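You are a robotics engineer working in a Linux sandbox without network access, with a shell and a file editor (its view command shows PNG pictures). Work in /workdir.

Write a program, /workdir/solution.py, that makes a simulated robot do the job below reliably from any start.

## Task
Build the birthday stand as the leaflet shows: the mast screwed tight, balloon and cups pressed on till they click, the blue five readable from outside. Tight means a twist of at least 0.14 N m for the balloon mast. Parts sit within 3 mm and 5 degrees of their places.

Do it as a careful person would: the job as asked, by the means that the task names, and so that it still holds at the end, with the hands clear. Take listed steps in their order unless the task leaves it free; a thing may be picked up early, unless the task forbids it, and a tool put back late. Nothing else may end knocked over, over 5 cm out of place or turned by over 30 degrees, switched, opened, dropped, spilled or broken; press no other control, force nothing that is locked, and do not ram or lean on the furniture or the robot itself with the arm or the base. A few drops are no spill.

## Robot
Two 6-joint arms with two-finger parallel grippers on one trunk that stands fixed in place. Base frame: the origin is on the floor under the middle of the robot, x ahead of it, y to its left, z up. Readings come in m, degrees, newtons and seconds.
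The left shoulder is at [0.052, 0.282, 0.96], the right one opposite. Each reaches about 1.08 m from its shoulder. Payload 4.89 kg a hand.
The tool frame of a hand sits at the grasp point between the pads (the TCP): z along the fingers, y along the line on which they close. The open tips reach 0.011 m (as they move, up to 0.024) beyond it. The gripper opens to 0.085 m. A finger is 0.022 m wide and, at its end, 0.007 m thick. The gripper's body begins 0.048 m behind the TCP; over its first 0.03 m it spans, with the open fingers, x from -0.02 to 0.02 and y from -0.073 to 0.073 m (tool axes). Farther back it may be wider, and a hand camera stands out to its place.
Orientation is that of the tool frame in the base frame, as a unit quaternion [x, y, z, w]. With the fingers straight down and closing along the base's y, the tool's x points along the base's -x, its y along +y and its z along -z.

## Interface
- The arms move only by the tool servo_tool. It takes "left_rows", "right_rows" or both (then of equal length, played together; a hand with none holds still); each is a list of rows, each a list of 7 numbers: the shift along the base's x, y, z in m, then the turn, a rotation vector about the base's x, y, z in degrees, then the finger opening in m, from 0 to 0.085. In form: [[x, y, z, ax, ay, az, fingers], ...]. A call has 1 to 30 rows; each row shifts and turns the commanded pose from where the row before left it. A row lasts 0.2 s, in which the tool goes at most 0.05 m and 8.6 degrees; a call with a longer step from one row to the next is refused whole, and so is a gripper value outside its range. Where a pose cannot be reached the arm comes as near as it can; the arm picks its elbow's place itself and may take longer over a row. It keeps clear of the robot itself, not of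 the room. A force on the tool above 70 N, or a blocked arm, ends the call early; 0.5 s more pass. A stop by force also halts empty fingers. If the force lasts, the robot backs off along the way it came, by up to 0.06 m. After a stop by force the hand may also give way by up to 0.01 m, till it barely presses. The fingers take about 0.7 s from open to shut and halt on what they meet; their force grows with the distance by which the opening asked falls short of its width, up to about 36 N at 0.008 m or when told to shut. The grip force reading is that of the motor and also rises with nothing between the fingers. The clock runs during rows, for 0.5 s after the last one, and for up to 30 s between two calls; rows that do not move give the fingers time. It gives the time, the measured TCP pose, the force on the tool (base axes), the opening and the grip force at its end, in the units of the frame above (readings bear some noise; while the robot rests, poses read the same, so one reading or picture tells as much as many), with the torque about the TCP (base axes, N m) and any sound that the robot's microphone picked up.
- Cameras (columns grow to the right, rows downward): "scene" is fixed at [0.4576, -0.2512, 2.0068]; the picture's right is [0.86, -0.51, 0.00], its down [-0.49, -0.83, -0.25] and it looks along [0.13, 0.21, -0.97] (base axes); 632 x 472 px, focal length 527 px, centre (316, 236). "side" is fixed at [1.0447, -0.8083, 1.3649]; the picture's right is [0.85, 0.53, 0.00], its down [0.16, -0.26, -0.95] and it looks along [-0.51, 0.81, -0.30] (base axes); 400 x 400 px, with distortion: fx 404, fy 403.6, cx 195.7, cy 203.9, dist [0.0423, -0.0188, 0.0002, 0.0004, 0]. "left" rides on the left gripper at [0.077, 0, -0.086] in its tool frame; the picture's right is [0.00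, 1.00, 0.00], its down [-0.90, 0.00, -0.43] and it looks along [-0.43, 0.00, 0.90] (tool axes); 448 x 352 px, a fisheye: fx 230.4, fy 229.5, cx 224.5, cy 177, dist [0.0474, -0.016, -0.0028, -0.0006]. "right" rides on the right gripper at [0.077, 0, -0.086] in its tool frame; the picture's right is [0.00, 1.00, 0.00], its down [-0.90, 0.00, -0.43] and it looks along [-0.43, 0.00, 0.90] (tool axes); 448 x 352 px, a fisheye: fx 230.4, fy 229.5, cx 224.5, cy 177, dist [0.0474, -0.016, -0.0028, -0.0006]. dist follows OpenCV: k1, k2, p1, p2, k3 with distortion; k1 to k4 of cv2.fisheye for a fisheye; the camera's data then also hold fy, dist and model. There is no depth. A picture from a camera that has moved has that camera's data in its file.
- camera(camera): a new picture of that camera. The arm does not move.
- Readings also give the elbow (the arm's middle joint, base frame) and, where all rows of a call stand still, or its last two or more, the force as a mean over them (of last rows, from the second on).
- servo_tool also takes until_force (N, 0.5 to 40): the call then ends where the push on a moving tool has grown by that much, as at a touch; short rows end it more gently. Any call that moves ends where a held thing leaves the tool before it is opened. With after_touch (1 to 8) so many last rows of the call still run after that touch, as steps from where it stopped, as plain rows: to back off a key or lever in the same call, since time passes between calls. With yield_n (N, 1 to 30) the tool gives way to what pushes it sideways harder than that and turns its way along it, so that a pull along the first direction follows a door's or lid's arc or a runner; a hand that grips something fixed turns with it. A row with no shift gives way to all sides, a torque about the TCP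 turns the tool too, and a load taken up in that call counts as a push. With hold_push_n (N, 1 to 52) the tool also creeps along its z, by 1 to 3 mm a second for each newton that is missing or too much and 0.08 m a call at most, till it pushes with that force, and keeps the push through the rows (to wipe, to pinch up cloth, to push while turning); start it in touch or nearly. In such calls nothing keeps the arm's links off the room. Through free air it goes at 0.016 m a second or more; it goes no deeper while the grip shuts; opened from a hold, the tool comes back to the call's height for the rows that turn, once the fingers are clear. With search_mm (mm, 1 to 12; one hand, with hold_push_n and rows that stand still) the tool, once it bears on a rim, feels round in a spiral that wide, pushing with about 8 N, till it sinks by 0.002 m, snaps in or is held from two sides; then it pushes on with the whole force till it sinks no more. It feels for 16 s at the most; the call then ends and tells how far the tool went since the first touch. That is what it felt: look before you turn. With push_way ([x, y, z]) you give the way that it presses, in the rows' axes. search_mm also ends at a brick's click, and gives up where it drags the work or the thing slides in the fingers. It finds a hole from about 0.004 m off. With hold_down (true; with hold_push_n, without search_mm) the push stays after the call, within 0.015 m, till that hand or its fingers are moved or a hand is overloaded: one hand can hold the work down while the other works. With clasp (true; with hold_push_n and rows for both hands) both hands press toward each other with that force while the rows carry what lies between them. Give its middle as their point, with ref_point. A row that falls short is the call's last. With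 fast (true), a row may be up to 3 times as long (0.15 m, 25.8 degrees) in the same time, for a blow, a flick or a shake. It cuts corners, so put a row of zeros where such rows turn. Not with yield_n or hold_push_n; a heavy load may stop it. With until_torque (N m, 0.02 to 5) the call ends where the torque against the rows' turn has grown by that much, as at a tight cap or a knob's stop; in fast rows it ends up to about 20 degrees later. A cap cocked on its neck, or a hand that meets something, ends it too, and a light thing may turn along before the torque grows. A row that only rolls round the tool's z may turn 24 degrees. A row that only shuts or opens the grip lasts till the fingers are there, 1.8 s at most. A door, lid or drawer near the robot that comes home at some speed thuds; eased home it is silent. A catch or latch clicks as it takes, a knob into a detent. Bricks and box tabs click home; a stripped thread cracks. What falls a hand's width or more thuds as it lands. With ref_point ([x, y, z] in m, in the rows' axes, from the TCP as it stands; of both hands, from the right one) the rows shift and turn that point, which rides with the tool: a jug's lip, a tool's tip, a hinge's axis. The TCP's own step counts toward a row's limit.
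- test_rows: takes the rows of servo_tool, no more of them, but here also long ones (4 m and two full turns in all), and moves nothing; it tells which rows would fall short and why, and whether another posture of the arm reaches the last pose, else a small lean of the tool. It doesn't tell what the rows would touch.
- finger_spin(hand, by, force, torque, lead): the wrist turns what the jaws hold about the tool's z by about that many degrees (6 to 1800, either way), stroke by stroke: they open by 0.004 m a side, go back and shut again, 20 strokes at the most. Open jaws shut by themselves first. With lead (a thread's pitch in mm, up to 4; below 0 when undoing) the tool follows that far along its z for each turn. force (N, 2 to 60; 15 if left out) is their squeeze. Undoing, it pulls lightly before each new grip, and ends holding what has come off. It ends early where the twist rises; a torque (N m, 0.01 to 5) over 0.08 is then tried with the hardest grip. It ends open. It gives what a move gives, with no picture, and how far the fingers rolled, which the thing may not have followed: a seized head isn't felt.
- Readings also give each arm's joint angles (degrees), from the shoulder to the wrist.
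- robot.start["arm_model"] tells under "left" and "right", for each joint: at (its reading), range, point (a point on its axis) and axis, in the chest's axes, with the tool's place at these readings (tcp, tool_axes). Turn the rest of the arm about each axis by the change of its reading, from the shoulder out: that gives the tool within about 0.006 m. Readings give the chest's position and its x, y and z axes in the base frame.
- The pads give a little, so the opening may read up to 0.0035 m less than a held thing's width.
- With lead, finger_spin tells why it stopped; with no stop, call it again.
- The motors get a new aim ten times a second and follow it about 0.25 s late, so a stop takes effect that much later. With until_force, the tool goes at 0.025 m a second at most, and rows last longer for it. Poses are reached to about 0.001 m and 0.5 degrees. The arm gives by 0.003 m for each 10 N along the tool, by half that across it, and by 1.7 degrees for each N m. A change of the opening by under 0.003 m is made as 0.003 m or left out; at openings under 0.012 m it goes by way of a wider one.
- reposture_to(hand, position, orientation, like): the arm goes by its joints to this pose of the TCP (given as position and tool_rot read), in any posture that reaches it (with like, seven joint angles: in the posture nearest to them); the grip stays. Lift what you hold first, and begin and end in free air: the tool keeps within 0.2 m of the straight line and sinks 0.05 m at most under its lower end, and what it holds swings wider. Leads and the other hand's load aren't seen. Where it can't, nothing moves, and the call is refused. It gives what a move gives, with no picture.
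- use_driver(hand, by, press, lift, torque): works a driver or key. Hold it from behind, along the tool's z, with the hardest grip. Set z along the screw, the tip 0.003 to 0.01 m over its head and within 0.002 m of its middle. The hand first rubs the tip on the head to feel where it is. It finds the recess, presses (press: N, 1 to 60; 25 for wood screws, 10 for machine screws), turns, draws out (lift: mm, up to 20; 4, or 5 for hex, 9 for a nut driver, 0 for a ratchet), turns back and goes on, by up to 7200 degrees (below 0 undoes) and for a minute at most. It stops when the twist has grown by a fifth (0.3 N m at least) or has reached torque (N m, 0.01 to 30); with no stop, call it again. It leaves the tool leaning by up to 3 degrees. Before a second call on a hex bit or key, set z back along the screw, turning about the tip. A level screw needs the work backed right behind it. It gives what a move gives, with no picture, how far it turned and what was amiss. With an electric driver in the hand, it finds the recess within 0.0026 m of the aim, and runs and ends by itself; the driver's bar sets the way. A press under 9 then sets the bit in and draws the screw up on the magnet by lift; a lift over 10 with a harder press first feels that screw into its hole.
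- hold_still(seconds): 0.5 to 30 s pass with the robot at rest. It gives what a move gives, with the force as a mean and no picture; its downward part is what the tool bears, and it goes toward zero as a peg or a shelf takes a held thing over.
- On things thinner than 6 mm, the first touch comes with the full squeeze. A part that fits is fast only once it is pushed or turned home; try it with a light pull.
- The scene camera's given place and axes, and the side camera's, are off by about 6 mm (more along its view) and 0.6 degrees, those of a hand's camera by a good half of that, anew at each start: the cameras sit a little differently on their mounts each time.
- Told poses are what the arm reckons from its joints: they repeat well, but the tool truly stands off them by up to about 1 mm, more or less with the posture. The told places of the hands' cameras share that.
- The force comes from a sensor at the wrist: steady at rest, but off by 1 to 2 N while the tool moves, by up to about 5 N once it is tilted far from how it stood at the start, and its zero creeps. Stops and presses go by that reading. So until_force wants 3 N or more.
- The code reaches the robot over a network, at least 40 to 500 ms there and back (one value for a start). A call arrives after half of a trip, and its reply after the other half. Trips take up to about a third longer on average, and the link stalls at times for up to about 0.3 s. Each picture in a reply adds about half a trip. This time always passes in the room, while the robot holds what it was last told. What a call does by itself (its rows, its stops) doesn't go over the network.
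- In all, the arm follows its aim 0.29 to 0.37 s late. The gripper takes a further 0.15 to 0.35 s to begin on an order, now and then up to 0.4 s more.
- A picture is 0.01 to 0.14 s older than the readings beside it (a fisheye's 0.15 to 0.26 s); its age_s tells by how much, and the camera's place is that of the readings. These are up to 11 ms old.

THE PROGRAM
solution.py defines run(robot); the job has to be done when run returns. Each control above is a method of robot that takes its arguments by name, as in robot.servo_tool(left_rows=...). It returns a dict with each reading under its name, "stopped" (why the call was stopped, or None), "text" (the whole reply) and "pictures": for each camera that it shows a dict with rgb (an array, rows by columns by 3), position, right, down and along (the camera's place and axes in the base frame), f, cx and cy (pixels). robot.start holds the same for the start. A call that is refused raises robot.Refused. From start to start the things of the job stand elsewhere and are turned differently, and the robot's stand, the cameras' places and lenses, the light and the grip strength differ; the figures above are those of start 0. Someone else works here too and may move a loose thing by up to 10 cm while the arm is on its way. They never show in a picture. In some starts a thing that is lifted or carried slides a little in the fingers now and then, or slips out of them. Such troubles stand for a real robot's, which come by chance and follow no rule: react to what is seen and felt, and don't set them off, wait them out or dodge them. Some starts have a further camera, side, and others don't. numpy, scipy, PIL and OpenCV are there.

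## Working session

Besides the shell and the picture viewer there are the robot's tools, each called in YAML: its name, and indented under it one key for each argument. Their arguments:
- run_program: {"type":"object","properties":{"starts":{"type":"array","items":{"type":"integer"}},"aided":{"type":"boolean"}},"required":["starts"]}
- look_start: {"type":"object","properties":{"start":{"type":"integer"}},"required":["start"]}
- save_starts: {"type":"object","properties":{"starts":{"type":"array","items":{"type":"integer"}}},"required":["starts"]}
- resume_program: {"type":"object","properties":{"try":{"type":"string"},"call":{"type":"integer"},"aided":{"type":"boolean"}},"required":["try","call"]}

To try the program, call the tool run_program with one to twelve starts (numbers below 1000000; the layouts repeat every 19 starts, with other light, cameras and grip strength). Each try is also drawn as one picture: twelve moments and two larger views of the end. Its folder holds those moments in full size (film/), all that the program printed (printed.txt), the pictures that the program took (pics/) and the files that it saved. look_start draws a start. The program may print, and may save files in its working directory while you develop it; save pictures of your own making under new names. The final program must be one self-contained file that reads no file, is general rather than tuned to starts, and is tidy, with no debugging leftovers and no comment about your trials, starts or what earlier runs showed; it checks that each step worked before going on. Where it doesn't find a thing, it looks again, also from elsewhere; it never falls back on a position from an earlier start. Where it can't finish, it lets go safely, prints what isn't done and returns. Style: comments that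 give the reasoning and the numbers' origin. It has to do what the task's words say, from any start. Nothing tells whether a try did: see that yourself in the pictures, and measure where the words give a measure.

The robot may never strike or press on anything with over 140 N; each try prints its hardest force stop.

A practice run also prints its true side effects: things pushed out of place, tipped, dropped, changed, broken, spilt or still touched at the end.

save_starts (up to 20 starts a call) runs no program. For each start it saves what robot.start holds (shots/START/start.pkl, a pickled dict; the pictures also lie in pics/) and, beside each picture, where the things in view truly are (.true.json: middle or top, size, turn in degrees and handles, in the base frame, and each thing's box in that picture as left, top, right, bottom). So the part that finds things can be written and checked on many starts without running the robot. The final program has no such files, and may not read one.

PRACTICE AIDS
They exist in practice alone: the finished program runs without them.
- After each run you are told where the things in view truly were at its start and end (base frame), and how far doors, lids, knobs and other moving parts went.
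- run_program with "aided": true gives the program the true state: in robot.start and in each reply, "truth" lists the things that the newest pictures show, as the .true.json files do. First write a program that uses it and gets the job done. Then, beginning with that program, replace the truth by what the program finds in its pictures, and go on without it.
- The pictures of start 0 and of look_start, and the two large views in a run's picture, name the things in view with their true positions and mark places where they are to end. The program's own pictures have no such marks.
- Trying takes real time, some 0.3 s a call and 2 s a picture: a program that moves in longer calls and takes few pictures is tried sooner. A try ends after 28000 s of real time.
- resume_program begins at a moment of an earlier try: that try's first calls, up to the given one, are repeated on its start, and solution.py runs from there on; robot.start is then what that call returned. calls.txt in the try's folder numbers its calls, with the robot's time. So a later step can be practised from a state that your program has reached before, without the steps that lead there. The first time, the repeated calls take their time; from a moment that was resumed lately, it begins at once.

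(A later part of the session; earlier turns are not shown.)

```bash
cd /workdir && cat src/a_geometry.py src/b_robot_model.py src/c_kit.py
```

```text
"""Builds the birthday stand: mast, balloon, five cups, star, heart and five, five candles.

Every step is the same loop: survey the table from above, look at the part from close by, grip it
(by way of the other hand if no one grip serves for both taking and placing), measure how it sits
in the fingers and where its seat is, feel it home, and check the result.

Lengths are metres and angles degrees. A pose is a 4 x 4 matrix; most helpers take stacks of them.
"""
import collections
import contextlib
import copy
import functools
import heapq
import itertools
from dataclasses import dataclass, replace

import cv2
import numpy as np
from scipy import ndimage
from scipy.optimize import least_squares
from scipy.spatial import ConvexHull
from scipy.spatial.transform import Rotation

MM = 0.001
UP = np.array([0.0, 0.0, 1.0])


class Setback(Exception):
    """An attempt went wrong in a way that looking again and retrying may cure."""


# ---------------------------------------------------------------------------------------------
# Poses and solids
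# ---------------------------------------------------------------------------------------------

def length(v):
    return np.linalg.norm(v, axis=-1)


def unit(v):
    return v / np.maximum(length(v), 1e-12)[..., None]


def dot(a, b):
    return (a * b).sum(-1)


def ramp(value, none, full):
    """0 where the value is at `none` or short of it, 1 at `full` or beyond."""
    return np.clip((value - none) / (full - none), 0, 1)


def pose(position=(0, 0, 0), axes=np.eye(3)):
    position, axes = np.asarray(position, float), np.asarray(axes, float)
    result = np.zeros(np.broadcast_shapes(position.shape[:-1], axes.shape[:-2]) + (4, 4))
    result[..., :3, :3], result[..., :3, 3], result[..., 3, 3] = axes, position, 1
    return result


def turn(axis, degrees):
    """Rotation about 'x', 'y' or 'z'."""
    vector = np.radians(degrees)[..., None] * np.eye(3)['xyz'.index(axis)]
    axes = Rotation.from_rotvec(vector.reshape(-1, 3)).as_matrix()
    return pose(axes=axes.reshape(vector.shape + (3,)))


def nudge(step):
    """The pose for a shift (step[:3]) and a rotation vector in radians (step[3:])."""
    return pose(step[:3], Rotation.from_rotvec(step[3:]).as_matrix())


def inverse(p):
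    axes = np.swapaxes(p[..., :3, :3], -1, -2)
    return pose(-(axes @ p[..., :3, 3:])[..., 0], axes)


def carry(p, points):
    """Points given in the frame of a pose, in the frame that the pose is given in."""
    points = np.asarray(points, float)
    if points.ndim == 1:
        return p[..., :3, :3] @ points + p[..., :3, 3]
    return points @ np.swapaxes(p[..., :3, :3], -1, -2) + p[..., None, :3, 3]


def origin(p):
    return p[..., :3, 3]


def z_axis(p):
    return p[..., :3, 2]


def angle(a, b):
    return np.degrees(np.arccos(np.clip(dot(unit(a), unit(b)), -1, 1)))


def swing(a, b):
    """The angle of the turn that takes one pose's axes to the other's."""
    return np.degrees(np.arccos(np.clip(((a[..., :3, :3] * b[..., :3, :3]).sum((-1, -2)) - 1) / 2, -1, 1)))


def heading(v):
    return np.degrees(np.arctan2(v[..., 1], v[..., 0]))


def along(start, direction):
    """A pose at start whose z axis has the given direction."""
    return pose(start) @ turn('z', heading(direction)) @ turn('y', angle(direction, UP))


def circle(radius, count, z=0.0):
    a = np.linspace(0, 2 * np.pi, count, endpoint=False)
    return np.c_[radius * np.cos(a), radius * np.sin(a), np.full(count, z)]


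@dataclass
class Block:
    """A box, or a cylinder along z, in the frame `place`, grown on all sides by `pad`."""
    place: np.ndarray
    half: np.ndarray
    round: bool = False
    pad: float = 0.0

    def at(self, p, pad=0.0):
        return Block(p @ self.place, self.half, self.round, self.pad + pad)

    def distance(self, points):
        local = np.abs((points - origin(self.place)) @ self.place[:3, :3])
        if self.round:
            local[..., 0], local[..., 1] = np.hypot(local[..., 0], local[..., 1]), 0
        excess = local - self.half
        return length(np.maximum(excess, 0)) + np.minimum(excess.max(-1), 0) - self.pad

    def corners(self):
        half = self.half + self.pad
        if self.round:
            return carry(self.place, np.r_[circle(half[0], 16, -half[2]), circle(half[0], 16, half[2])])
        return carry(self.place, np.array(list(itertools.product((-1, 1), repeat=3))) * half)

    def skin(self, spacing):
        """Points all over the surface, for testing this block against others."""
        ticks = [np.linspace(-1, 1, int(np.ceil(2 * h / spacing)) + 1) for h in self.half]
        grid = np.array(list(itertools.product(*ticks)))
        grid = grid[np.abs(grid).max(1) > 0.999]
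        if self.round:
            grid[:, :2] = unit(grid[:, :2]) * np.abs(grid[:, :2]).max(1, keepdims=True)
        return carry(self.place, grid * self.half)


def box(low, high, scale=MM):
    low, high = np.array(low) * scale, np.array(high) * scale
    return Block(pose((low + high) / 2), np.abs(high - low) / 2)


def drum(radius, bottom, top):
    """Cylinder on the z axis, from sizes in mm."""
    return Block(pose((0, 0, (bottom + top) / 2 * MM)), np.array([radius, radius, (top - bottom) / 2]) * MM, True)


def rod(a, b, radius):
    return Block(along((a + b) / 2, b - a), np.array([0, 0, length(b - a) / 2]), pad=radius)


def gaps(points, pads, blocks, enough=0.03):
    """For each row of padded points, the least distance to the blocks, counted up to `enough`."""
    flat, pads = points.reshape(-1, 3), np.broadcast_to(pads, points.shape[:-1]).ravel()
    least = np.full(len(flat), enough)
    x, y, z = flat.T.copy()
    for block in blocks:
        reach = np.abs(block.place[:3, :3]) @ block.half + block.pad + enough
        mid = origin(block.place)
        near = np.flatnonzero(np.abs(z - mid[2]) < reach[2] + pads)
        near = near[(np.abs(x[near] - mid[0]) < reach[0] + pads[near])
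                    & (np.abs(y[near] - mid[1]) < reach[1] + pads[near])]
        if len(near):
            least[near] = np.minimum(least[near], block.distance(flat[near]) - pads[near])
    return least.reshape(points.shape[:-1]).min(-1)


# ---------------------------------------------------------------------------------------------
# The robot's shape and joints
# ---------------------------------------------------------------------------------------------

HANDS = ('left', 'right')
OTHER = {'left': 'right', 'right': 'left'}
MIRROR = {'left': -1.0, 'right': 1.0}
DOWN = turn('y', 180)                       # fingers down, closing along the base's y

# Link lengths, as read from the joint axes in robot.start['arm_model'].
ARM_BASE = {'left': np.array([0.06, 0.42, 0.96]), 'right': np.array([0.06, -0.42, 0.96])}
UPPER_ARM, FOREARM, SIDE_STEP, WRIST_LINK, HAND_LINK = 0.425, 0.392, 0.134, 0.1, 0.242
# Joint limits for planning: inside the real ones, off the stretched elbow and the straight wrist,
# and with the elbow kept in front of the wall behind the robot.
JOINT_LOW = np.array([-35, -22, 10, -58, 20, -170])
JOINT_HIGH = np.array([95, 75, 150, 200, 160, 170])

# Hand camera in the tool frame (x right, y down, z along the view), from the robot's description.
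HAND_CAMERA = pose((0.077, 0, -0.086)) @ turn('y', -25.5) @ turn('z', 90)


def joints_for(hand, tool):
    """Elbow-up joint angles for tool poses, and by how many degrees they keep inside the limits."""
    side, z, x = MIRROR[hand], z_axis(tool), tool[..., :3, 0]
    wrist = origin(tool) - HAND_LINK * z - ARM_BASE[hand]
    spread = np.hypot(wrist[..., 0], wrist[..., 1])
    swing = np.arctan2(wrist[..., 1], wrist[..., 0]) - side * np.arcsin(np.minimum(SIDE_STEP / spread, 1))
    outward = np.stack([np.cos(swing), np.sin(swing), 0 * swing], -1)
    across = np.cross(UP, outward)
    link = unit(np.cross(z, across))
    forearm_end = wrist - WRIST_LINK * link
    far, high = dot(forearm_end, outward), forearm_end[..., 2]
    elbow = np.arccos(np.clip((far ** 2 + high ** 2 - UPPER_ARM ** 2 - FOREARM ** 2)
                              / (2 * UPPER_ARM * FOREARM), -1, 1))
    shoulder = np.arctan2(far, high) - np.arctan2(FOREARM * np.sin(elbow), UPPER_ARM + FOREARM * np.cos(elbow))
    bend = shoulder + elbow - np.arctan2(-link[..., 2], dot(link, outward))
    lean = np.arccos(np.clip(side * dot(z, across), -1, 1))
    roll = np.arctan2(-side * dot(np.cross(link, x), z), -dot(link, x))
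    q = np.degrees(np.stack([side * swing, shoulder, elbow, bend, lean, roll], -1))
    return q, np.minimum(q - JOINT_LOW, JOINT_HIGH - q).min(-1)


def arm_at(hand, q):
    """The tool pose at joint angles q, and the arm as rods (start, end, radius)."""
    side, q = MIRROR[hand], np.radians(q)
    swing, shoulder, elbow, bend, lean, roll = np.moveaxis(q, -1, 0)[..., None]
    outward = np.cos(swing) * np.array([1, 0, 0]) + side * np.sin(swing) * np.array([0, 1, 0])
    inward = side * np.cross(UP, outward)
    knee = ARM_BASE[hand] + UPPER_ARM * (np.sin(shoulder) * outward + np.cos(shoulder) * UP)
    end = knee + FOREARM * (np.sin(shoulder + elbow) * outward + np.cos(shoulder + elbow) * UP)
    dip = shoulder + elbow - bend
    link = np.cos(dip) * outward - np.sin(dip) * UP
    z = -np.sin(lean) * (np.sin(dip) * outward + np.cos(dip) * UP) + np.cos(lean) * inward
    x = -np.cos(roll) * link - side * np.sin(roll) * np.cross(z, link)
    bent = end + SIDE_STEP * inward
    wrist = bent + WRIST_LINK * link
    rods = [((ARM_BASE[hand] + knee) / 2 + SIDE_STEP * inward, knee + SIDE_STEP * inward, 0.065),
            (knee + 0.15 * inward, knee, 0.068), (knee, end, 0.052), (end - 0.02 * inward, bent, 0.05),
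            (bent - 0.025 * link, wrist, 0.05), (wrist - 0.025 * z, wrist + 0.1 * z, 0.05)]
    return pose(wrist + HAND_LINK * z, np.stack([x, np.cross(z, x), z], -1)), rods


def fingertip(opening):
    """How far the tips reach beyond the TCP: they swing on 57 mm links, from 11 mm (open) to 25 mm."""
    sine = (opening / 2 - 5 * MM) / (57.2 * MM)
    return 11 * MM + 57.2 * MM * (np.sqrt(1 - sine ** 2) - 0.755)


def gripper_blocks(opening):
    """The gripper in the tool frame, measured in pictures: the two pads first, then the rest."""
    inner, tip = opening / 2 / MM, fingertip(opening) / MM
    finger = [((-11, inner, tip - 37.5), (11, inner + 7.5, tip)),
              ((-9, inner + 7, tip - 37.5), (9, inner + 14, tip - 19)),
              ((-18, inner + 3, tip - 52), (18, inner + 33, tip - 36)),
              ((-19, 8, -72), (19, min(inner + 46, 75), tip - 52))]
    blocks = [box(np.multiply(low, (1, s, 1)), np.multiply(high, (1, s, 1))) for low, high in finger for s in (1, -1)]
    return blocks + [box((-20, -68, -95), (20, 68, -65)), box((-31, -38, -100), (31, 38, -48)), drum(40, -145, -100),
                     box((-57, -18, -121), (-31, 18, -82)), box((31, -22, -125), (100, 22, -80))]


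@functools.cache
def gripper_points(opening):
    """Points on the gripper with the room that each is given: none at the pads, 3 mm elsewhere."""
    blocks = gripper_blocks(opening)
    fine = np.concatenate([b.skin(8 * MM) for b in blocks[:2]])
    coarse = np.concatenate([b.skin(19 * MM) for b in blocks[2:]])
    coarse = coarse[gaps(coarse[:, None], 0, blocks) > -MM]
    return np.r_[fine, coarse], np.r_[np.zeros(len(fine)), np.full(len(coarse), 3 * MM)]


# ---------------------------------------------------------------------------------------------
# The kit. Sizes are in mm, measured in close pictures; each part's frame has its origin at the
# foot and z up the part as it stands when mounted.
# ---------------------------------------------------------------------------------------------

PAD_HALF = 11                               # half the width of a finger pad, mm


@dataclass(eq=False)
class Grip:
    tool: np.ndarray                        # the TCP in the part's frame
    width: float
    cost: float                             # 0 for the surest hold
    skew: float = 0.0                       # by this much the shutting fingers turn a lying part into line

    @property
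    def approach(self):
        """The TCP in the part's frame before the fingers shut."""
        pivot = pose(carry(self.tool, (0, 0, fingertip(self.width))) * UP)
        return pivot @ turn('x', self.skew) @ inverse(pivot) @ self.tool


def grips_at(width, pitch, past, height, cost, sides):
    """Grips with the fingertips `past` the part's axis at `height`, the tool pitched from coaxial.

    The camera may be on either side of the tool, and the tool may come from each of `sides`.
    """
    tips = pose((past * MM, 0, height * MM)) @ turn('y', -pitch) @ DOWN
    grips = []
    for tool in tips @ pose((0, 0, -fingertip(width * MM))) @ turn('z', [0, 180]):
        end_on = ramp(angle(origin(tool @ HAND_CAMERA) - origin(tips), UP), 30, 10)     # the part hides its own foot
        grips += [Grip(turn('z', side) @ tool, width * MM, cost + end_on) for side in sides]
    return grips


def corner_grips(width, stop, pitches, bites=(PAD_HALF,), cost=0.0, sides=(0,)):
    """Grips whose pads go no further along the part than `stop` and pass its axis by `bite`."""
    grips = []
    for pitch, bite in itertools.product(pitches, bites):
        sine, cosine = np.sin(np.radians(pitch)), np.cos(np.radians(pitch))
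        grips += grips_at(width, pitch, bite - PAD_HALF * abs(cosine), stop + np.copysign(PAD_HALF * sine, cosine),
                          cost + (PAD_HALF - bite) / 8, sides)
    return grips


def centre_grips(width, height, pitches, depths, cost=0.0):
    """Grips on a bulge at `height`, with the fingertips `depth` beyond its middle."""
    grips = []
    for pitch, depth in itertools.product(pitches, depths):
        sine, cosine = np.sin(np.radians(pitch)), np.cos(np.radians(pitch))
        grips += grips_at(width, pitch, depth * sine, height - depth * cosine, cost + ((max(depths) - depth) / 4.5) ** 2, (0,))
    return grips


def askew(grips):
    """The same grips for a part so far off that the hand cannot turn square to it."""
    return [Grip(grip.tool, grip.width, grip.cost + abs(skew) / 5, skew) for grip in grips for skew in (-34, -17, 17, 34)]


def turned(*profiles):
    """Convex pieces of a lathed part, each from a list of (height, radius)."""
    return [np.concatenate([circle(r, 20, z) for z, r in profile]) * MM for profile in profiles]


def sawn(*outlines):
    """Convex pieces of a figure cut from 12 mm board, each from a list of (x, height)."""
    return [np.array([(x, y, z) for x, z in outline for y in (-6, 6)]) * MM for outline in outlines]


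def arc(x, z, radius, degrees):
    return [(x + radius * np.cos(a), z + radius * np.sin(a)) for a in np.radians(degrees)]


@dataclass(eq=False)
class Kind:
    name: str
    pieces: list                            # the coloured body as convex pieces, for pictures
    blocks: list                            # the whole part as a few solids, for clearance
    twins: np.ndarray                       # turns about z that leave the part the same
    rests: list                             # the ways it can stand or lie, the usual one first
    grips: list = ()
    seat: float = 0.0                       # height of its foot over the stand's top when home
    entry: float = 0.0                      # height of its foot when it first meets its seat
    lean: float = 0.0                       # most that the tool may lean from upright while placing
    bare: list = ()                         # pieces of bare wood, which only show by their edges

    def __post_init__(self):
        self.body = np.concatenate(self.pieces)
        self.skin = np.concatenate([block.skin(7 * MM) for block in self.blocks]) if self.grips else self.body
        self.middle = (self.body.min(0) + self.body.max(0)) / 2
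        self.radius = length(self.body - self.middle).max()
        self.round = len(self.twins) > 2

    def lowest(self, p):
        return carry(p, self.skin)[:, 2].min()


ANY_WAY = turn('z', np.arange(0, 360, 15))
STANDING = np.eye(4)


def figure(name, outlines, half_width, top, twins):
    """A flat figure on a 15 x 12 mm peg. Lying flat, it can only be taken by the peg's sides."""
    peg, body = box((-7.5, -6, 0), (7.5, 6, 20)), box((-half_width, -6, 17), (half_width, 6, top))
    grips = (corner_grips(12, 27, (0, 10, 20, 30, 40), sides=(0, 180))
             + corner_grips(15, 14, (91, 105, 120, 135), (4.5,), 1, sides=(90, 270)))
    return Kind(name, sawn(*outlines), [peg, body], turn('z', twins), [STANDING, turn('x', 90), turn('x', -90)],
                grips, -15 * MM, 0, 42, [peg.corners()])


MAST = Kind('mast', turned([(0, 17), (14.5, 17), (28, 7.2)], [(28, 7.2), (101, 7.2)]),
            [drum(17, 0, 17), drum(12, 17, 26), drum(7, 26, 101), drum(4, 101, 112)], ANY_WAY,
            [turn('y', 97), STANDING],
            corner_grips(13.6, 74, (0,)) + corner_grips(13.6, 33, (45, 60, 75, 90), (9, 6.5, 4))
            + corner_grips(13.6, 55, (105, 120, 135), (9, 6.5, 4))
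            + askew(corner_grips(13.6, 35, (45, 60), (5,)) + corner_grips(13.6, 55, (120, 135), (5,))), 0, 12 * MM, 1)
BALLOON = Kind('balloon', turned([(0, 11.5), (2, 11.5), (5, 7)],
                                 [(5, 7), (8, 10.5), (15, 16), (22, 19), (31.5, 20.7), (40, 19), (46, 15.5), (51, 9.5), (54, 2)]),
               [drum(11.5, 0, 10), drum(16, 10, 49), drum(20, 22, 40), drum(8, 49, 54)], ANY_WAY,
               [turn('y', 79), STANDING],
               centre_grips(41, 31.5, np.arange(0, 136, 15), (13, 10, 7)), 100 * MM, 112 * MM, 91)
CUP = Kind('cup', turned([(0, 7.5), (13, 7.5)], [(13, 14), (16.4, 16.6)], [(16, 9.5), (30.5, 9.6)]),
           [drum(7.5, 0, 13), drum(16, 13, 16.4), drum(9.5, 16.4, 30.5)], ANY_WAY,
           [STANDING, turn('y', 58), turn('y', 115), turn('y', 180)],
           corner_grips(19, 18, (0, 10, 20, 30)) + corner_grips(19, 22, (0,), cost=0.7)
           + corner_grips(19, 18, (45, 60, 75, 89), (11, 7), 1)
           + corner_grips(15, 11, (100, 120, 140, 160, 180), (11, 7), 1), -14 * MM, 0, 31)
CANDLE = Kind('candle', turned([(0, 6.5), (80, 6.5), (92, 2.3)]), [drum(6.5, 0, 92)], ANY_WAY,
              [STANDING, turn('y', 90)],
              corner_grips(13, 50, (0, 10, 20, 30, 45)) + corner_grips(13, 46, (30, 45), (4.5,))
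              + corner_grips(13, 12, (60, 75, 90), (4.5,)) + corner_grips(13, 34, (105, 120, 135), (4.5,)),
              2 * MM, 16.5 * MM, 46)
STAR = figure('star', [[(0, 35)] + arc(0, 35, 11.5, [a - 36]) + arc(0, 35, 23, [a]) + arc(0, 35, 11.5, [a + 36])
                       for a in range(90, 450, 72)], 22, 58, [0, 180])
HEART = figure('heart', [[(0, 19)] + arc(x, 44.5, 10.7, range(0, 360, 20)) for x in (-10, 10)], 21, 55, [0, 180])
FIVE_STROKE = [(11, 64), (-7.8, 64), (-8, 47.2)] + arc(-0.8, 36.7, 12.1, range(98, -161, -32))     # 7.5 mm wide
FIVE = figure('five', [arc(*a, 3.75, range(0, 360, 45)) + arc(*b, 3.75, range(0, 360, 45))
                       for a, b in zip(FIVE_STROKE, FIVE_STROKE[1:])], 16, 68, [0])


def rack(half_length, half_width):
    board = box((-half_length, -half_width, 0), (half_length, half_width, RACK_HEIGHT / MM))
    return Kind('rack', [board.corners()], [board], turn('z', [0, 180]), [STANDING])


RACK_HEIGHT, RACK_HOLE = 19 * MM, 14 * MM   # a rack's thickness, and the depth of its holes
RACKS = rack(140, 53), rack(75, 35)
# The leaflet is an A3 sheet leaning back at 60 degrees; its solid takes in the prop behind it.
SHEET = box((-220, -9, 0), (220, 310, 0)).at(turn('x', 60))
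LEAFLET = Kind('leaflet', [box((-210, 0, 0), (210, 300, 0)).at(turn('x', 60)).corners()],
               [box((-210, 0, -150), (210, 300, 0)).at(turn('x', 60))], turn('z', [0]), [STANDING])

# The stand: a disc with a stud in the middle and ten sites on a circle, two of them blank.
# Angles count from the direction in which its lettering reads.
STAND_RADIUS, STAND_HEIGHT, SITE_RADIUS = 115 * MM, 26 * MM, 92 * MM
ROUND_SITES, BLANK_SITES = (18, 90, 162, -126, -54), (-162, -18)
FIGURE_SITES = {STAR: 54, HEART: 126, FIVE: -90}          # as the leaflet's view from above shows


@dataclass(eq=False)
class Part:
    kind: Kind
    pose: np.ndarray                        # in the base frame; on the stand or in a hand, in their frames
    score: float = 1.0
    sunk: float = 0.0                       # so much of its foot is out of sight in a hole

    def blocks(self, frame=STANDING, pad=0.0):
        return [block.at(frame @ self.pose, pad) for block in self.kind.blocks]

    def pieces(self, frame=STANDING, more=()):
        pieces = [*self.kind.pieces, *more]
        if self.sunk:
            pieces = [np.maximum(piece, [-1, -1, self.sunk]) for piece in pieces if piece[:, 2].max() > self.sunk]
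        return [carry(frame @ self.pose, piece) for piece in pieces]

    def shape(self, frame=STANDING):
        return self.pieces(frame, self.kind.bare)

    def moved(self, frame):
        return replace(self, pose=frame @ self.pose)

    @property
    def middle(self):
        return carry(self.pose, self.kind.middle)


def site_pose(site):
    """A site in the stand's frame. Its -y axis, and so a figure's front, looks outward."""
    return turn('z', site) @ pose((SITE_RADIUS, 0, 0)) @ turn('z', 90)


def hole_at(site):
    """A hole's mouth, as a flat part in the stand's frame."""
    mouth = circle(7.85 * MM, 20) if site in ROUND_SITES else box((-8, -6.25, 0), (8, 6.25, 0)).corners()
    return Part(Kind('hole', [mouth], [], turn('z', [0]), []), site_pose(site))


HOLES = [hole_at(site) for site in (*ROUND_SITES, *FIGURE_SITES.values())]


def seated(kind, site=None):
    """A part at home, in the stand's frame."""
    place = STANDING if site is None else site_pose(site)
    return Part(kind, place @ pose((0, 0, kind.seat)), sunk=kind.entry - kind.seat if site is not None else 0.0)


def leaflet_steps():
    """The parts at their places, in the order in which the leaflet has them mounted."""
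    return ([seated(MAST), seated(BALLOON)] + [seated(CUP, site) for site in ROUND_SITES]
            + [seated(kind, site) for kind, site in FIGURE_SITES.items()]
            + [seated(CANDLE, site) for site in ROUND_SITES])
```

```bash
cd /workdir && cat src/d_view.py src/e_find.py
```

```text
# ---------------------------------------------------------------------------------------------
# Pictures
# ---------------------------------------------------------------------------------------------

def sample(image, pixels):
    """The image at the pixels (column, row), interpolated."""
    flat = np.asarray(pixels, np.float32).reshape(-1, pixels.shape[-2], 2)
    values = cv2.remap(image, flat, None, cv2.INTER_LINEAR, borderMode=cv2.BORDER_REPLICATE)
    return values.reshape(pixels.shape[:-1] + image.shape[2:])


def blur(image, sigma):
    return cv2.GaussianBlur(image, (0, 0), sigma)


def paint(canvas, outlines, corner=(0, 0), zoom=1):
    """Fills the convex hull of each set of pixels; the canvas starts at `corner` of the picture."""
    for pixels in outlines:
        fine = np.clip((pixels - corner + 0.5) * zoom - 0.5, -2e4, 2e4) * 16
        cv2.fillConvexPoly(canvas, cv2.convexHull(fine.round().astype(np.int32)), 1, shift=4)
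    return canvas


class View:
    """A picture with its camera, whose told pose is corrected by `trim`."""

    def __init__(self, picture, trim=np.eye(4)):
        axes = np.array([picture['right'], picture['down'], picture['along']]).T
        self.told = pose(picture['position'], Rotation.from_matrix(axes).as_matrix())
        self.pose = self.told @ trim
        self.focal = np.array([picture['f'], picture.get('fy', picture['f'])])
        self.centre = np.array([picture['cx'], picture['cy']])
        self.fisheye = picture['dist'] if picture.get('model') == 'fisheye' else None
        self.rgb = picture['rgb'].astype(np.float32)
        self.size = self.rgb.shape[:2]
        # In logarithms, shade and a camera's colour cast are both mere offsets.
        self.log = np.log(self.rgb + 8)
        smooth = blur(np.log(self.rgb + 24), 0.7)          # the offset keeps the grain of dark pixels down
        self.slopes = [cv2.Sobel(smooth, -1, *order, scale=1 / 8) for order in ((1, 0), (0, 1))]
        self.hidden = np.zeros(self.size, np.uint8)
        self.shown = {}
        if self.fisheye is not None:                        # the lens leaves the corners black
            rows, columns = np.indices(self.size)
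            self.hidden[np.hypot(columns - self.centre[0], rows - self.centre[1]) > 245] = 1

    def bend(self, off_axis):
        """Fisheye: distance from the picture's centre, in focal lengths, for an angle off the axis."""
        return off_axis * np.polyval([*self.fisheye[::-1], 1], off_axis ** 2)

    def project(self, points):
        local = (points - origin(self.pose)) @ self.pose[:3, :3]
        if self.fisheye is None:
            return local[..., :2] / np.maximum(local[..., 2:], 1e-3) * self.focal + self.centre
        off_axis = np.minimum(np.arctan2(length(local[..., :2]), local[..., 2]), 1.5)
        return unit(local[..., :2]) * self.bend(off_axis)[..., None] * self.focal + self.centre

    def rays(self, pixels):
        flat = (np.asarray(pixels, float) - self.centre) / self.focal
        if self.fisheye is None:
            off_axis = np.arctan(length(flat))
        else:
            table = np.linspace(0, 1.4, 300)
            off_axis = np.interp(length(flat), self.bend(table), table)
        local = np.concatenate([unit(flat) * np.sin(off_axis)[..., None], np.cos(off_axis)[..., None]], -1)
        return local @ self.pose[:3, :3].T

    def on_level(self, pixels, z):
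        """Where the rays meet a level plane; far away for those that never do."""
        rays, eye = self.rays(pixels), origin(self.pose)
        return eye + rays * ((z - eye[2]) / np.minimum(rays[..., 2], -1e-3))[..., None]

    def scale(self, point):
        """Pixels per metre at a point."""
        return self.focal[0] / length(point - origin(self.pose))

    def open_at(self, pixels, hidden=None):
        """Which pixels are inside the picture and not hidden."""
        inside = ((pixels > 1) & (pixels < np.array(self.size[::-1]) - 2)).all(-1)
        column, row = np.moveaxis(np.where(inside[..., None], pixels, 0).round().astype(int), -1, 0)
        return inside & ((self.hidden if hidden is None else hidden)[row, column] == 0)

    def cover(self, solids, canvas=None):
        """Paints convex solids, given by their points, as hidden."""
        ahead = [p[(p - origin(self.pose)) @ z_axis(self.pose) > 0.015] for p in solids]
        return paint(self.hidden if canvas is None else canvas, [self.project(p) for p in ahead if len(p) > 2])

    def level_map(self, middle, half, step):
        """Base-frame points of a square level grid, and the pixels that show them."""
        ticks = np.arange(-half, half + step / 2, step)
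        points = middle + np.stack(np.broadcast_arrays(ticks[None, :], ticks[:, None], 0), -1)
        return points, self.project(points)

    def read_colours(self, middle):
        """Fills `shown`: for each kind, how much each pixel looks like it, from 0 to 1.

        Colours count from the bare wood round `middle`, which takes out light and colour cast. The
        bounds lie between the clusters that the parts and the wood form in these coordinates.
        """
        pixels = self.level_map(middle, 0.3, 0.006)[1].reshape(-1, 2)
        ground = sample(self.log, pixels)[self.open_at(pixels)]
        if len(ground) < 50:
            raise Setback('the camera sees none of the table')
        warm = ground[:, 0] - ground[:, 2]
        ground = ground[(warm >= np.percentile(warm, 30)) & (ground[:, 1] >= np.percentile(ground[:, 1], 30))]
        tint = blur(self.log, 0.6) - np.median(ground, axis=0)
        red, blue, light = tint[..., 0] - tint[..., 1], tint[..., 2] - tint[..., 1], tint[..., 1]
        ruddy = red + 0.35 * blue           # a measure of hue that sheen leaves unchanged on wood
        # Sheen whitens whole patches of the table, so pale things are also told from what is round them.
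        window = int(np.clip(0.04 * self.scale(middle), 10, 60)) * 2 + 1
        local = blur(self.log, 0.6) - np.log(cv2.medianBlur(self.rgb.astype(np.uint8), window) + np.float32(8))
        yellow = ramp(np.maximum(blue, local[..., 2] - local[..., 1] - 0.1), -0.15, -0.4)
        glint = ramp(np.minimum(light, local[..., 1]), 0.12, 0.28) * ramp(red, 0.0, -0.06) * ramp(blue, 0.5, 0.4)
        # Glare on the floor is as pale as paper, but has no print on it.
        disc = cv2.getStructuringElement(cv2.MORPH_ELLIPSE, (window, window))
        paper = ramp(light + blue, 0.0, 0.2) * ramp(blue, 0.05, 0.15)
        paper = paper * cv2.dilate(ramp(blur(local[..., 2], 1.0), -0.25, -0.4), disc)
        self.shown = {
            'balloon': ramp(blue, 0.3, 0.55) * ramp(red, -0.12, 0.05),
            'five': ramp(blue - red, 0.4, 0.65) * ramp(red, -0.02, -0.14),
            'heart': ramp(red, 0.35, 0.6) * ramp(blue, -0.8, -0.5),
            'candle': ramp(ruddy, 0.2, 0.3) * ramp(red, 0.75, 0.55) * ramp(blue, -0.1, 0.0) * ramp(blue, 0.55, 0.4)
            * ramp(light, -1.4, -1.0),
            'star': yellow,
            'cup': np.maximum(yellow, glint),
            'mast': ramp(np.minimum(light + blue, local[..., 2]), 0.08, 0.3) * ramp(blue, 0.0, 0.1) * ramp(blue, 0.55, 0.4),
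            'leaflet': cv2.morphologyEx(paper, cv2.MORPH_CLOSE, disc),
            'rack': ramp(ruddy - 0.1 * light, 0.03, 0.07) * ramp(light, 0.1, 0.0) * ramp(light, -1.4, -1.0),
            'hole': ramp(local[..., 1], -0.1, -0.5),
            'mark': ramp(length(local), 0.2, 0.7)}


# ---------------------------------------------------------------------------------------------
# Finding things: first roughly, by colour and outline, then closely, by their edges
# ---------------------------------------------------------------------------------------------

def guess_stand(view, middle, half):
    """The stand's pose from its rim and its ring of sites, sought within `half` of `middle`, or None."""
    step = 2 * MM
    points, pixels = view.level_map(middle, half + STAND_RADIUS + 0.01, step)
    level = blur(sample(view.log, pixels), 1.0)
    slope = cv2.Sobel(level, -1, 1, 0) + 1j * cv2.Sobel(level, -1, 0, 1)
    # Squaring the slope makes an edge count the same whichever side of it is brighter.
    edges = (slope ** 2).sum(-1) / ((np.abs(slope) ** 2).sum(-1) + 0.04) * view.open_at(pixels)
    ticks = np.arange(-62, 63) * step
    offset = ticks[None, :] + 1j * ticks[:, None]
    ring = np.exp(-0.5 * ((np.abs(offset) - STAND_RADIUS) / step) ** 2)
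    kernel = ring * np.exp(2j * np.angle(offset)) / ring.sum()
    rim = cv2.filter2D(edges.real, -1, kernel.real) + cv2.filter2D(edges.imag, -1, kernel.imag)
    peaks = np.argwhere(rim == ndimage.maximum_filter(rim, 5))
    peaks = peaks[np.argsort(-rim[tuple(peaks.T)])[:6]]

    # Each used site shows a hole or a part; the blank ones and the wood between the sites are plain.
    marks = blur(view.shown['mark'], 3 * MM * view.scale(middle))
    used = np.array([origin(hole.pose) for hole in HOLES])
    plain = origin(site_pose(np.array([*BLANK_SITES * 4, *range(0, 360, 36)], float)))
    turns = turn('z', np.arange(0, 360, 1.5))
    best, best_score = None, 0.45
    for row, column in peaks:
        guesses = pose(points[row, column]) @ turns
        score = rim[row, column]
        for sites, sign in ((used, 1), (plain, -1)):
            at = view.project(carry(guesses, sites))
            seen = view.open_at(at)
            score = score + sign * (np.minimum(sample(marks, at), 0.6) * seen).sum(1) / (seen.sum(1) + 1)
        if score.max() > best_score:
            best, best_score = guesses[score.argmax()], score.max()
    return best


def resting(kind, turned_as, middle, ground):
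    """A part turned in some way, with its middle over a point and resting on the ground."""
    p = pose(middle - carry(turned_as, kind.middle)) @ turned_as
    height, sunk = ground(kind, p)
    return Part(kind, pose((0, 0, height - kind.lowest(p))) @ p, sunk=sunk)


def match(view, shown, hidden, kind, turns, middle, reach, ground):
    """Slides the outline for each way of resting over the picture near `middle`; gives the best Part.

    Its score is the overlap over the union of outline and colour, which also punishes colour that
    spills out round the outline.
    """
    radius, rim = 22, 30                                    # every part is drawn to the same size, px
    zoom = radius / (kind.radius * view.scale(middle))
    slack = int(reach * view.scale(middle) * zoom) + 1
    centre = view.project(middle)
    ticks = np.arange(-rim - slack, rim + slack + 1) / zoom
    pixels = centre + np.stack(np.meshgrid(ticks, ticks), -1)
    seen = view.open_at(pixels, hidden).astype(np.float32)
    colour = sample(shown if zoom > 0.7 else blur(shown, 0.4 / zoom), pixels) * seen
    best = Part(kind, pose(middle), 0.0)
    for turned_as in turns:
        guess = resting(kind, turned_as, middle, ground)
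        at = view.project(guess.middle)
        fine = paint(np.zeros((2 * (2 * rim + 1),) * 2, np.uint8), map(view.project, guess.pieces()),
                     at + 0.5 - (rim + 0.5) / zoom, 2 * zoom)
        inside = cv2.resize(fine.astype(np.float32), None, fx=0.5, fy=0.5, interpolation=cv2.INTER_AREA)
        halo = cv2.dilate(inside, np.ones((9, 9), np.uint8)) - inside
        overlap, spill, area = (cv2.matchTemplate(a, b, cv2.TM_CCORR)
                                for a, b in ((colour, inside), (colour, halo), (seen, inside)))
        score = overlap / (0.7 * area + 0.3 * inside.sum() + spill + 1e-6)
        row, column = np.unravel_index(score.argmax(), score.shape)
        if score.max() > best.score:
            spot = view.on_level(pixels[rim + row, rim + column], guess.middle[2])
            best = replace(resting(kind, turned_as, spot, ground), score=float(score.max()))
    return best


def overlap(view, part, hidden):
    """The same score for a part at a given pose."""
    outlines = [view.project(piece) for piece in part.pieces()]
    pixels = np.concatenate(outlines)
    low = np.clip(pixels.min(0) - 6, 0, np.array(view.size[::-1]) - 1).astype(int)
    high = np.maximum(pixels.max(0).astype(int) + 7, low + 1)
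    window = np.s_[low[1]:high[1], low[0]:high[0]]
    seen = hidden[window] == 0
    inside = paint(np.zeros(seen.shape, np.uint8), outlines, low)
    halo = cv2.dilate(inside, np.ones((9, 9), np.uint8)) - inside
    colour = view.shown[part.kind.name][window] * seen
    return float((colour * inside).sum() / ((inside * seen).sum() + (colour * halo).sum() + 30))


def match_any_way(view, shown, hidden, kind, middle, ground):
    """Tries every way of resting and every heading, then the best one more finely."""
    best, best_trust, plain = None, 1.0, False
    for rest in kind.rests:
        upright = abs(rest[2, 2]) > 0.99
        headings = np.arange(0, 360 / len(kind.twins) if upright else 360, 15)
        found = match(view, shown, hidden, kind, turn('z', headings) @ rest, middle, 0.6 * kind.radius, ground)
        trust = 1.0 if rest is kind.rests[0] else 0.8       # an odd way of resting has to be plainly better
        if best is None or found.score * trust > best.score * best_trust:
            best, best_trust, plain = found, trust, upright and kind.round
    if best.score < 0.2:
        return best
    turns = turn('z', [0] if plain else np.arange(-9, 10, 3)) @ pose(axes=best.pose[:3, :3])
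    best = match(view, shown, hidden, kind, turns, best.middle, 0.15 * kind.radius, ground)
    return replace(best, score=best.score * best_trust)


def detect(view, kind, hidden, allowed, ground, level, tries):
    """Parts of a kind, best first, from the strongest patches of its colour among the allowed pixels."""
    shown = view.shown[kind.name]
    left = shown * allowed * (hidden == 0)
    if not left.any():
        return []
    scale = view.scale(view.on_level(ndimage.center_of_mass(allowed)[::-1], level))
    shrink = min(1.0, 12 / (kind.radius * scale))
    found = []
    for _ in range(tries):
        density = blur(cv2.resize(left, None, fx=shrink, fy=shrink, interpolation=cv2.INTER_AREA),
                       0.3 * kind.radius * scale * shrink)
        if density.max() < 0.08:
            break
        peak = (np.array(np.unravel_index(density.argmax(), density.shape))[::-1] + 0.5) / shrink - 0.5
        middle = view.on_level(peak, level + carry(kind.rests[0], kind.middle)[2] - kind.lowest(kind.rests[0]))
        part = match_any_way(view, shown, hidden, kind, middle, ground)
        spent = np.zeros(view.size, np.uint8)
        cv2.circle(spent, tuple(int(v) for v in peak), int(0.4 * kind.radius * scale) + 1, 1, -1)
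        if part.score > 0.2:
            view.cover(part.pieces(), spent)
            if all(length(part.middle - other.middle) > 15 * MM for other in found):
                found.append(part)
        left = left * (cv2.dilate(spent, np.ones((5, 5), np.uint8)) == 0)
    return sorted(found, key=lambda part: -part.score)


def outline(view, pieces, hidden):
    """Base-frame points along the visible outline of convex pieces, with its outward normals in the picture."""
    points, normals, hulls = [], [], [view.project(piece) for piece in pieces]
    for piece, pixels in zip(pieces, hulls):
        order = cv2.convexHull(pixels.astype(np.float32), returnPoints=False)[:, 0]
        following = np.roll(order, -1)
        sides = pixels[following] - pixels[order]
        ends = np.r_[0, np.cumsum(length(sides))]
        where = np.interp(np.arange(0.5, ends[-1], 1.5), ends, np.arange(len(ends)))
        side, share = where.astype(int), (where % 1)[:, None]
        points.append(piece[order[side]] * (1 - share) + piece[following[side]] * share)
        normals.append(unit(sides[side] @ [[0, -1], [1, 0]]))
    points, normals = np.concatenate(points), np.concatenate(normals)
    pixels = view.project(points)
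    keep = view.open_at(pixels + 2 * normals, hidden) & view.open_at(pixels - 2 * normals, hidden)
    if len(pieces) > 1 and keep.any():                      # drop the seams between the pieces
        corner = pixels[keep].min(0) - 5
        union = paint(np.zeros((3 * (pixels[keep].max(0) + 5 - corner)).astype(int)[::-1], np.uint8), hulls, corner, 3)
        for out in (0.7, 2.0):
            keep &= sample(union, ((pixels + out * normals - corner + 0.5) * 3 - 0.5).round()) == 0
    return points[keep], normals[keep]


def edges_near(view, shown, pixels, normals, reach):
    """The four best edges on each normal: their offsets in pixels, and how well each suits (0 to 1).

    An edge suits if it runs along the outline, and the more so if the part's colour ends there.
    """
    ticks = np.arange(-reach - 2, reach + 2.1, 0.5)
    line = pixels[:, None] + ticks[:, None] * normals[:, None]
    by_column, by_row = (sample(slope, line) for slope in view.slopes)
    nx, ny = normals.T[..., None, None]
    across, lengthwise = length(by_column * nx + by_row * ny), length(by_row * nx - by_column * ny)
    before, here, after = across[:, 3:-5], across[:, 4:-4], across[:, 5:-3]
    own = sample(shown, line)
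    suits = (((here > before) & (here >= after)) * ramp(here - lengthwise[:, 4:-4], 0.008, 0.06)
             * (0.55 + 0.45 * own[:, :-8]) * (1 - 0.6 * own[:, 8:]))
    offsets = ticks[4:-4] + 0.25 * (before - after) / np.minimum(before - 2 * here + after, -1e-6) * (suits > 0)
    best = np.argsort(-suits, axis=1)[:, :4]
    return np.take_along_axis(offsets, best, 1), np.take_along_axis(suits, best, 1)


@dataclass
class Sighting:
    """A part to be fitted in a view, and the pixels that other things hide."""
    view: View
    part: Part
    hidden: np.ndarray
    weight: float = 1.0


def fit_edges(sightings, frames, sigmas, reach):
    """Finds the step that lays the outlines on edges that are at most `reach` pixels off.

    frames(step) gives for each sighting the frame in which its part's pose counts, and sigmas say how
    far each number of the step is expected to stray from zero. Gives the step and the share of the
    visible outline that lies on an edge.
    """
    # Light and shade make a thing look a little bigger or smaller. A last unknown takes that up,
    # or it would be read as distance.
    sigmas = np.r_[sigmas, 0.5 * MM]
    step, random = np.zeros(len(sigmas)), np.random.default_rng(0)         # the step counts in sigmas
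    for first, reach in ((True, reach), (False, 3), (False, 2)):
        rows = []
        tried = [frames(((step + d) * sigmas)[:-1]) for d in np.r_[[0 * step], 1e-3 * np.eye(len(step))[:-1]]]
        for s, placed in zip(sightings, np.swapaxes(tried, 0, 1)):
            points, normals = outline(s.view, s.part.shape(placed[0]), s.hidden)
            if len(points):
                pixels = s.view.project(carry(placed @ inverse(placed[0]), points))
                swell = s.view.scale(points) * sigmas[-1]
                rows.append((np.c_[dot(pixels[1:] - pixels[0], normals).T * 1e3, swell], np.full(len(points), s.weight),
                             *edges_near(s.view, s.view.shown[s.part.kind.name],
                                         pixels[0] + step[-1] * swell[:, None] * normals, normals, reach)))
        if sum(len(row[1]) for row in rows) < 15:
            return (step * sigmas)[:-1], 0.0
        slopes, weight, offsets, suits = map(np.concatenate, zip(*rows))
        offsets = offsets + (slopes @ step)[:, None]

        def support(moved, width):
            return suits * np.exp(-0.5 * ((moved[..., None] - offsets) / width) ** 2)

        if first:                           # a narrowing random search, so that a near edge cannot trap the fit
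            trials, every = random.normal(size=(500, len(step))), len(weight) // 120 + 1
            for width in np.geomspace(max(reach / 4, 1), 1, 4):
                moved = trials @ slopes[::every].T
                near = suits[::every] * np.exp(-0.5 * ((moved[..., None] - offsets[::every]) / width) ** 2)
                merit = 60 * np.average(near.max(-1), 1, weight[::every]) - 0.5 * dot(trials, trials)
                best = trials[np.argsort(-merit)[:25]]
                spread = np.linalg.inv(np.eye(len(step)) * 4 + slopes.T @ slopes / (len(slopes) * width ** 2) * 2)
                trials = np.r_[best, np.repeat(best, 12, 0) + random.multivariate_normal(0 * step, spread, 300)]
            step = best[0]
        for width in (1.3, 1.0, 0.8):
            near = support(slopes @ step, width)
            trust = 0.5 * weight * near.max(1)
            edge = np.take_along_axis(offsets, near.argmax(1)[:, None], 1)[:, 0]
            step = np.linalg.solve(slopes.T @ (trust[:, None] * slopes) + np.eye(len(step)), slopes.T @ (trust * edge))
    return (step * sigmas)[:-1], float(np.average(support(slopes @ step, 1.0).max(1), weights=weight))


def settle(views, part, hiddens, about, sigmas, reach=10):
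    """Fits one part in several views. It may shift along and turn about the axes of the pose `about`."""
    def moved(step):
        return about @ nudge(step) @ inverse(about)

    # A view that shows the part end on has a short outline, but tells as much as any other.
    extents = np.array([len(outline(view, part.shape(), hidden)[0]) + 30 for view, hidden in zip(views, hiddens)])
    sightings = [Sighting(view, part, hidden, weight) for view, hidden, weight in zip(views, hiddens, extents.mean() / extents)]
    step, quality = fit_edges(sightings, lambda step: [moved(step)] * len(views),
                              np.r_[sigmas[:3], np.radians(sigmas[3:])], reach)
    return replace(part.moved(moved(step)), score=quality)


def likelier(usual, unusual):
    """Of two fits, the one with more freedom is only believed if it is plainly better."""
    return unusual if unusual.score > usual.score + 0.07 else usual


def slide(view, part, hidden, reach):
    """Fits a part that can only shift and turn on the level, by up to about `reach` pixels."""
    shift = 0.4 * reach / view.scale(part.middle)
    return settle([view], part, [hidden], pose(part.middle),
                  [shift, shift, 1e-6, 1e-4, 1e-4, min(np.degrees(shift / part.kind.radius), 10)], reach)
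```

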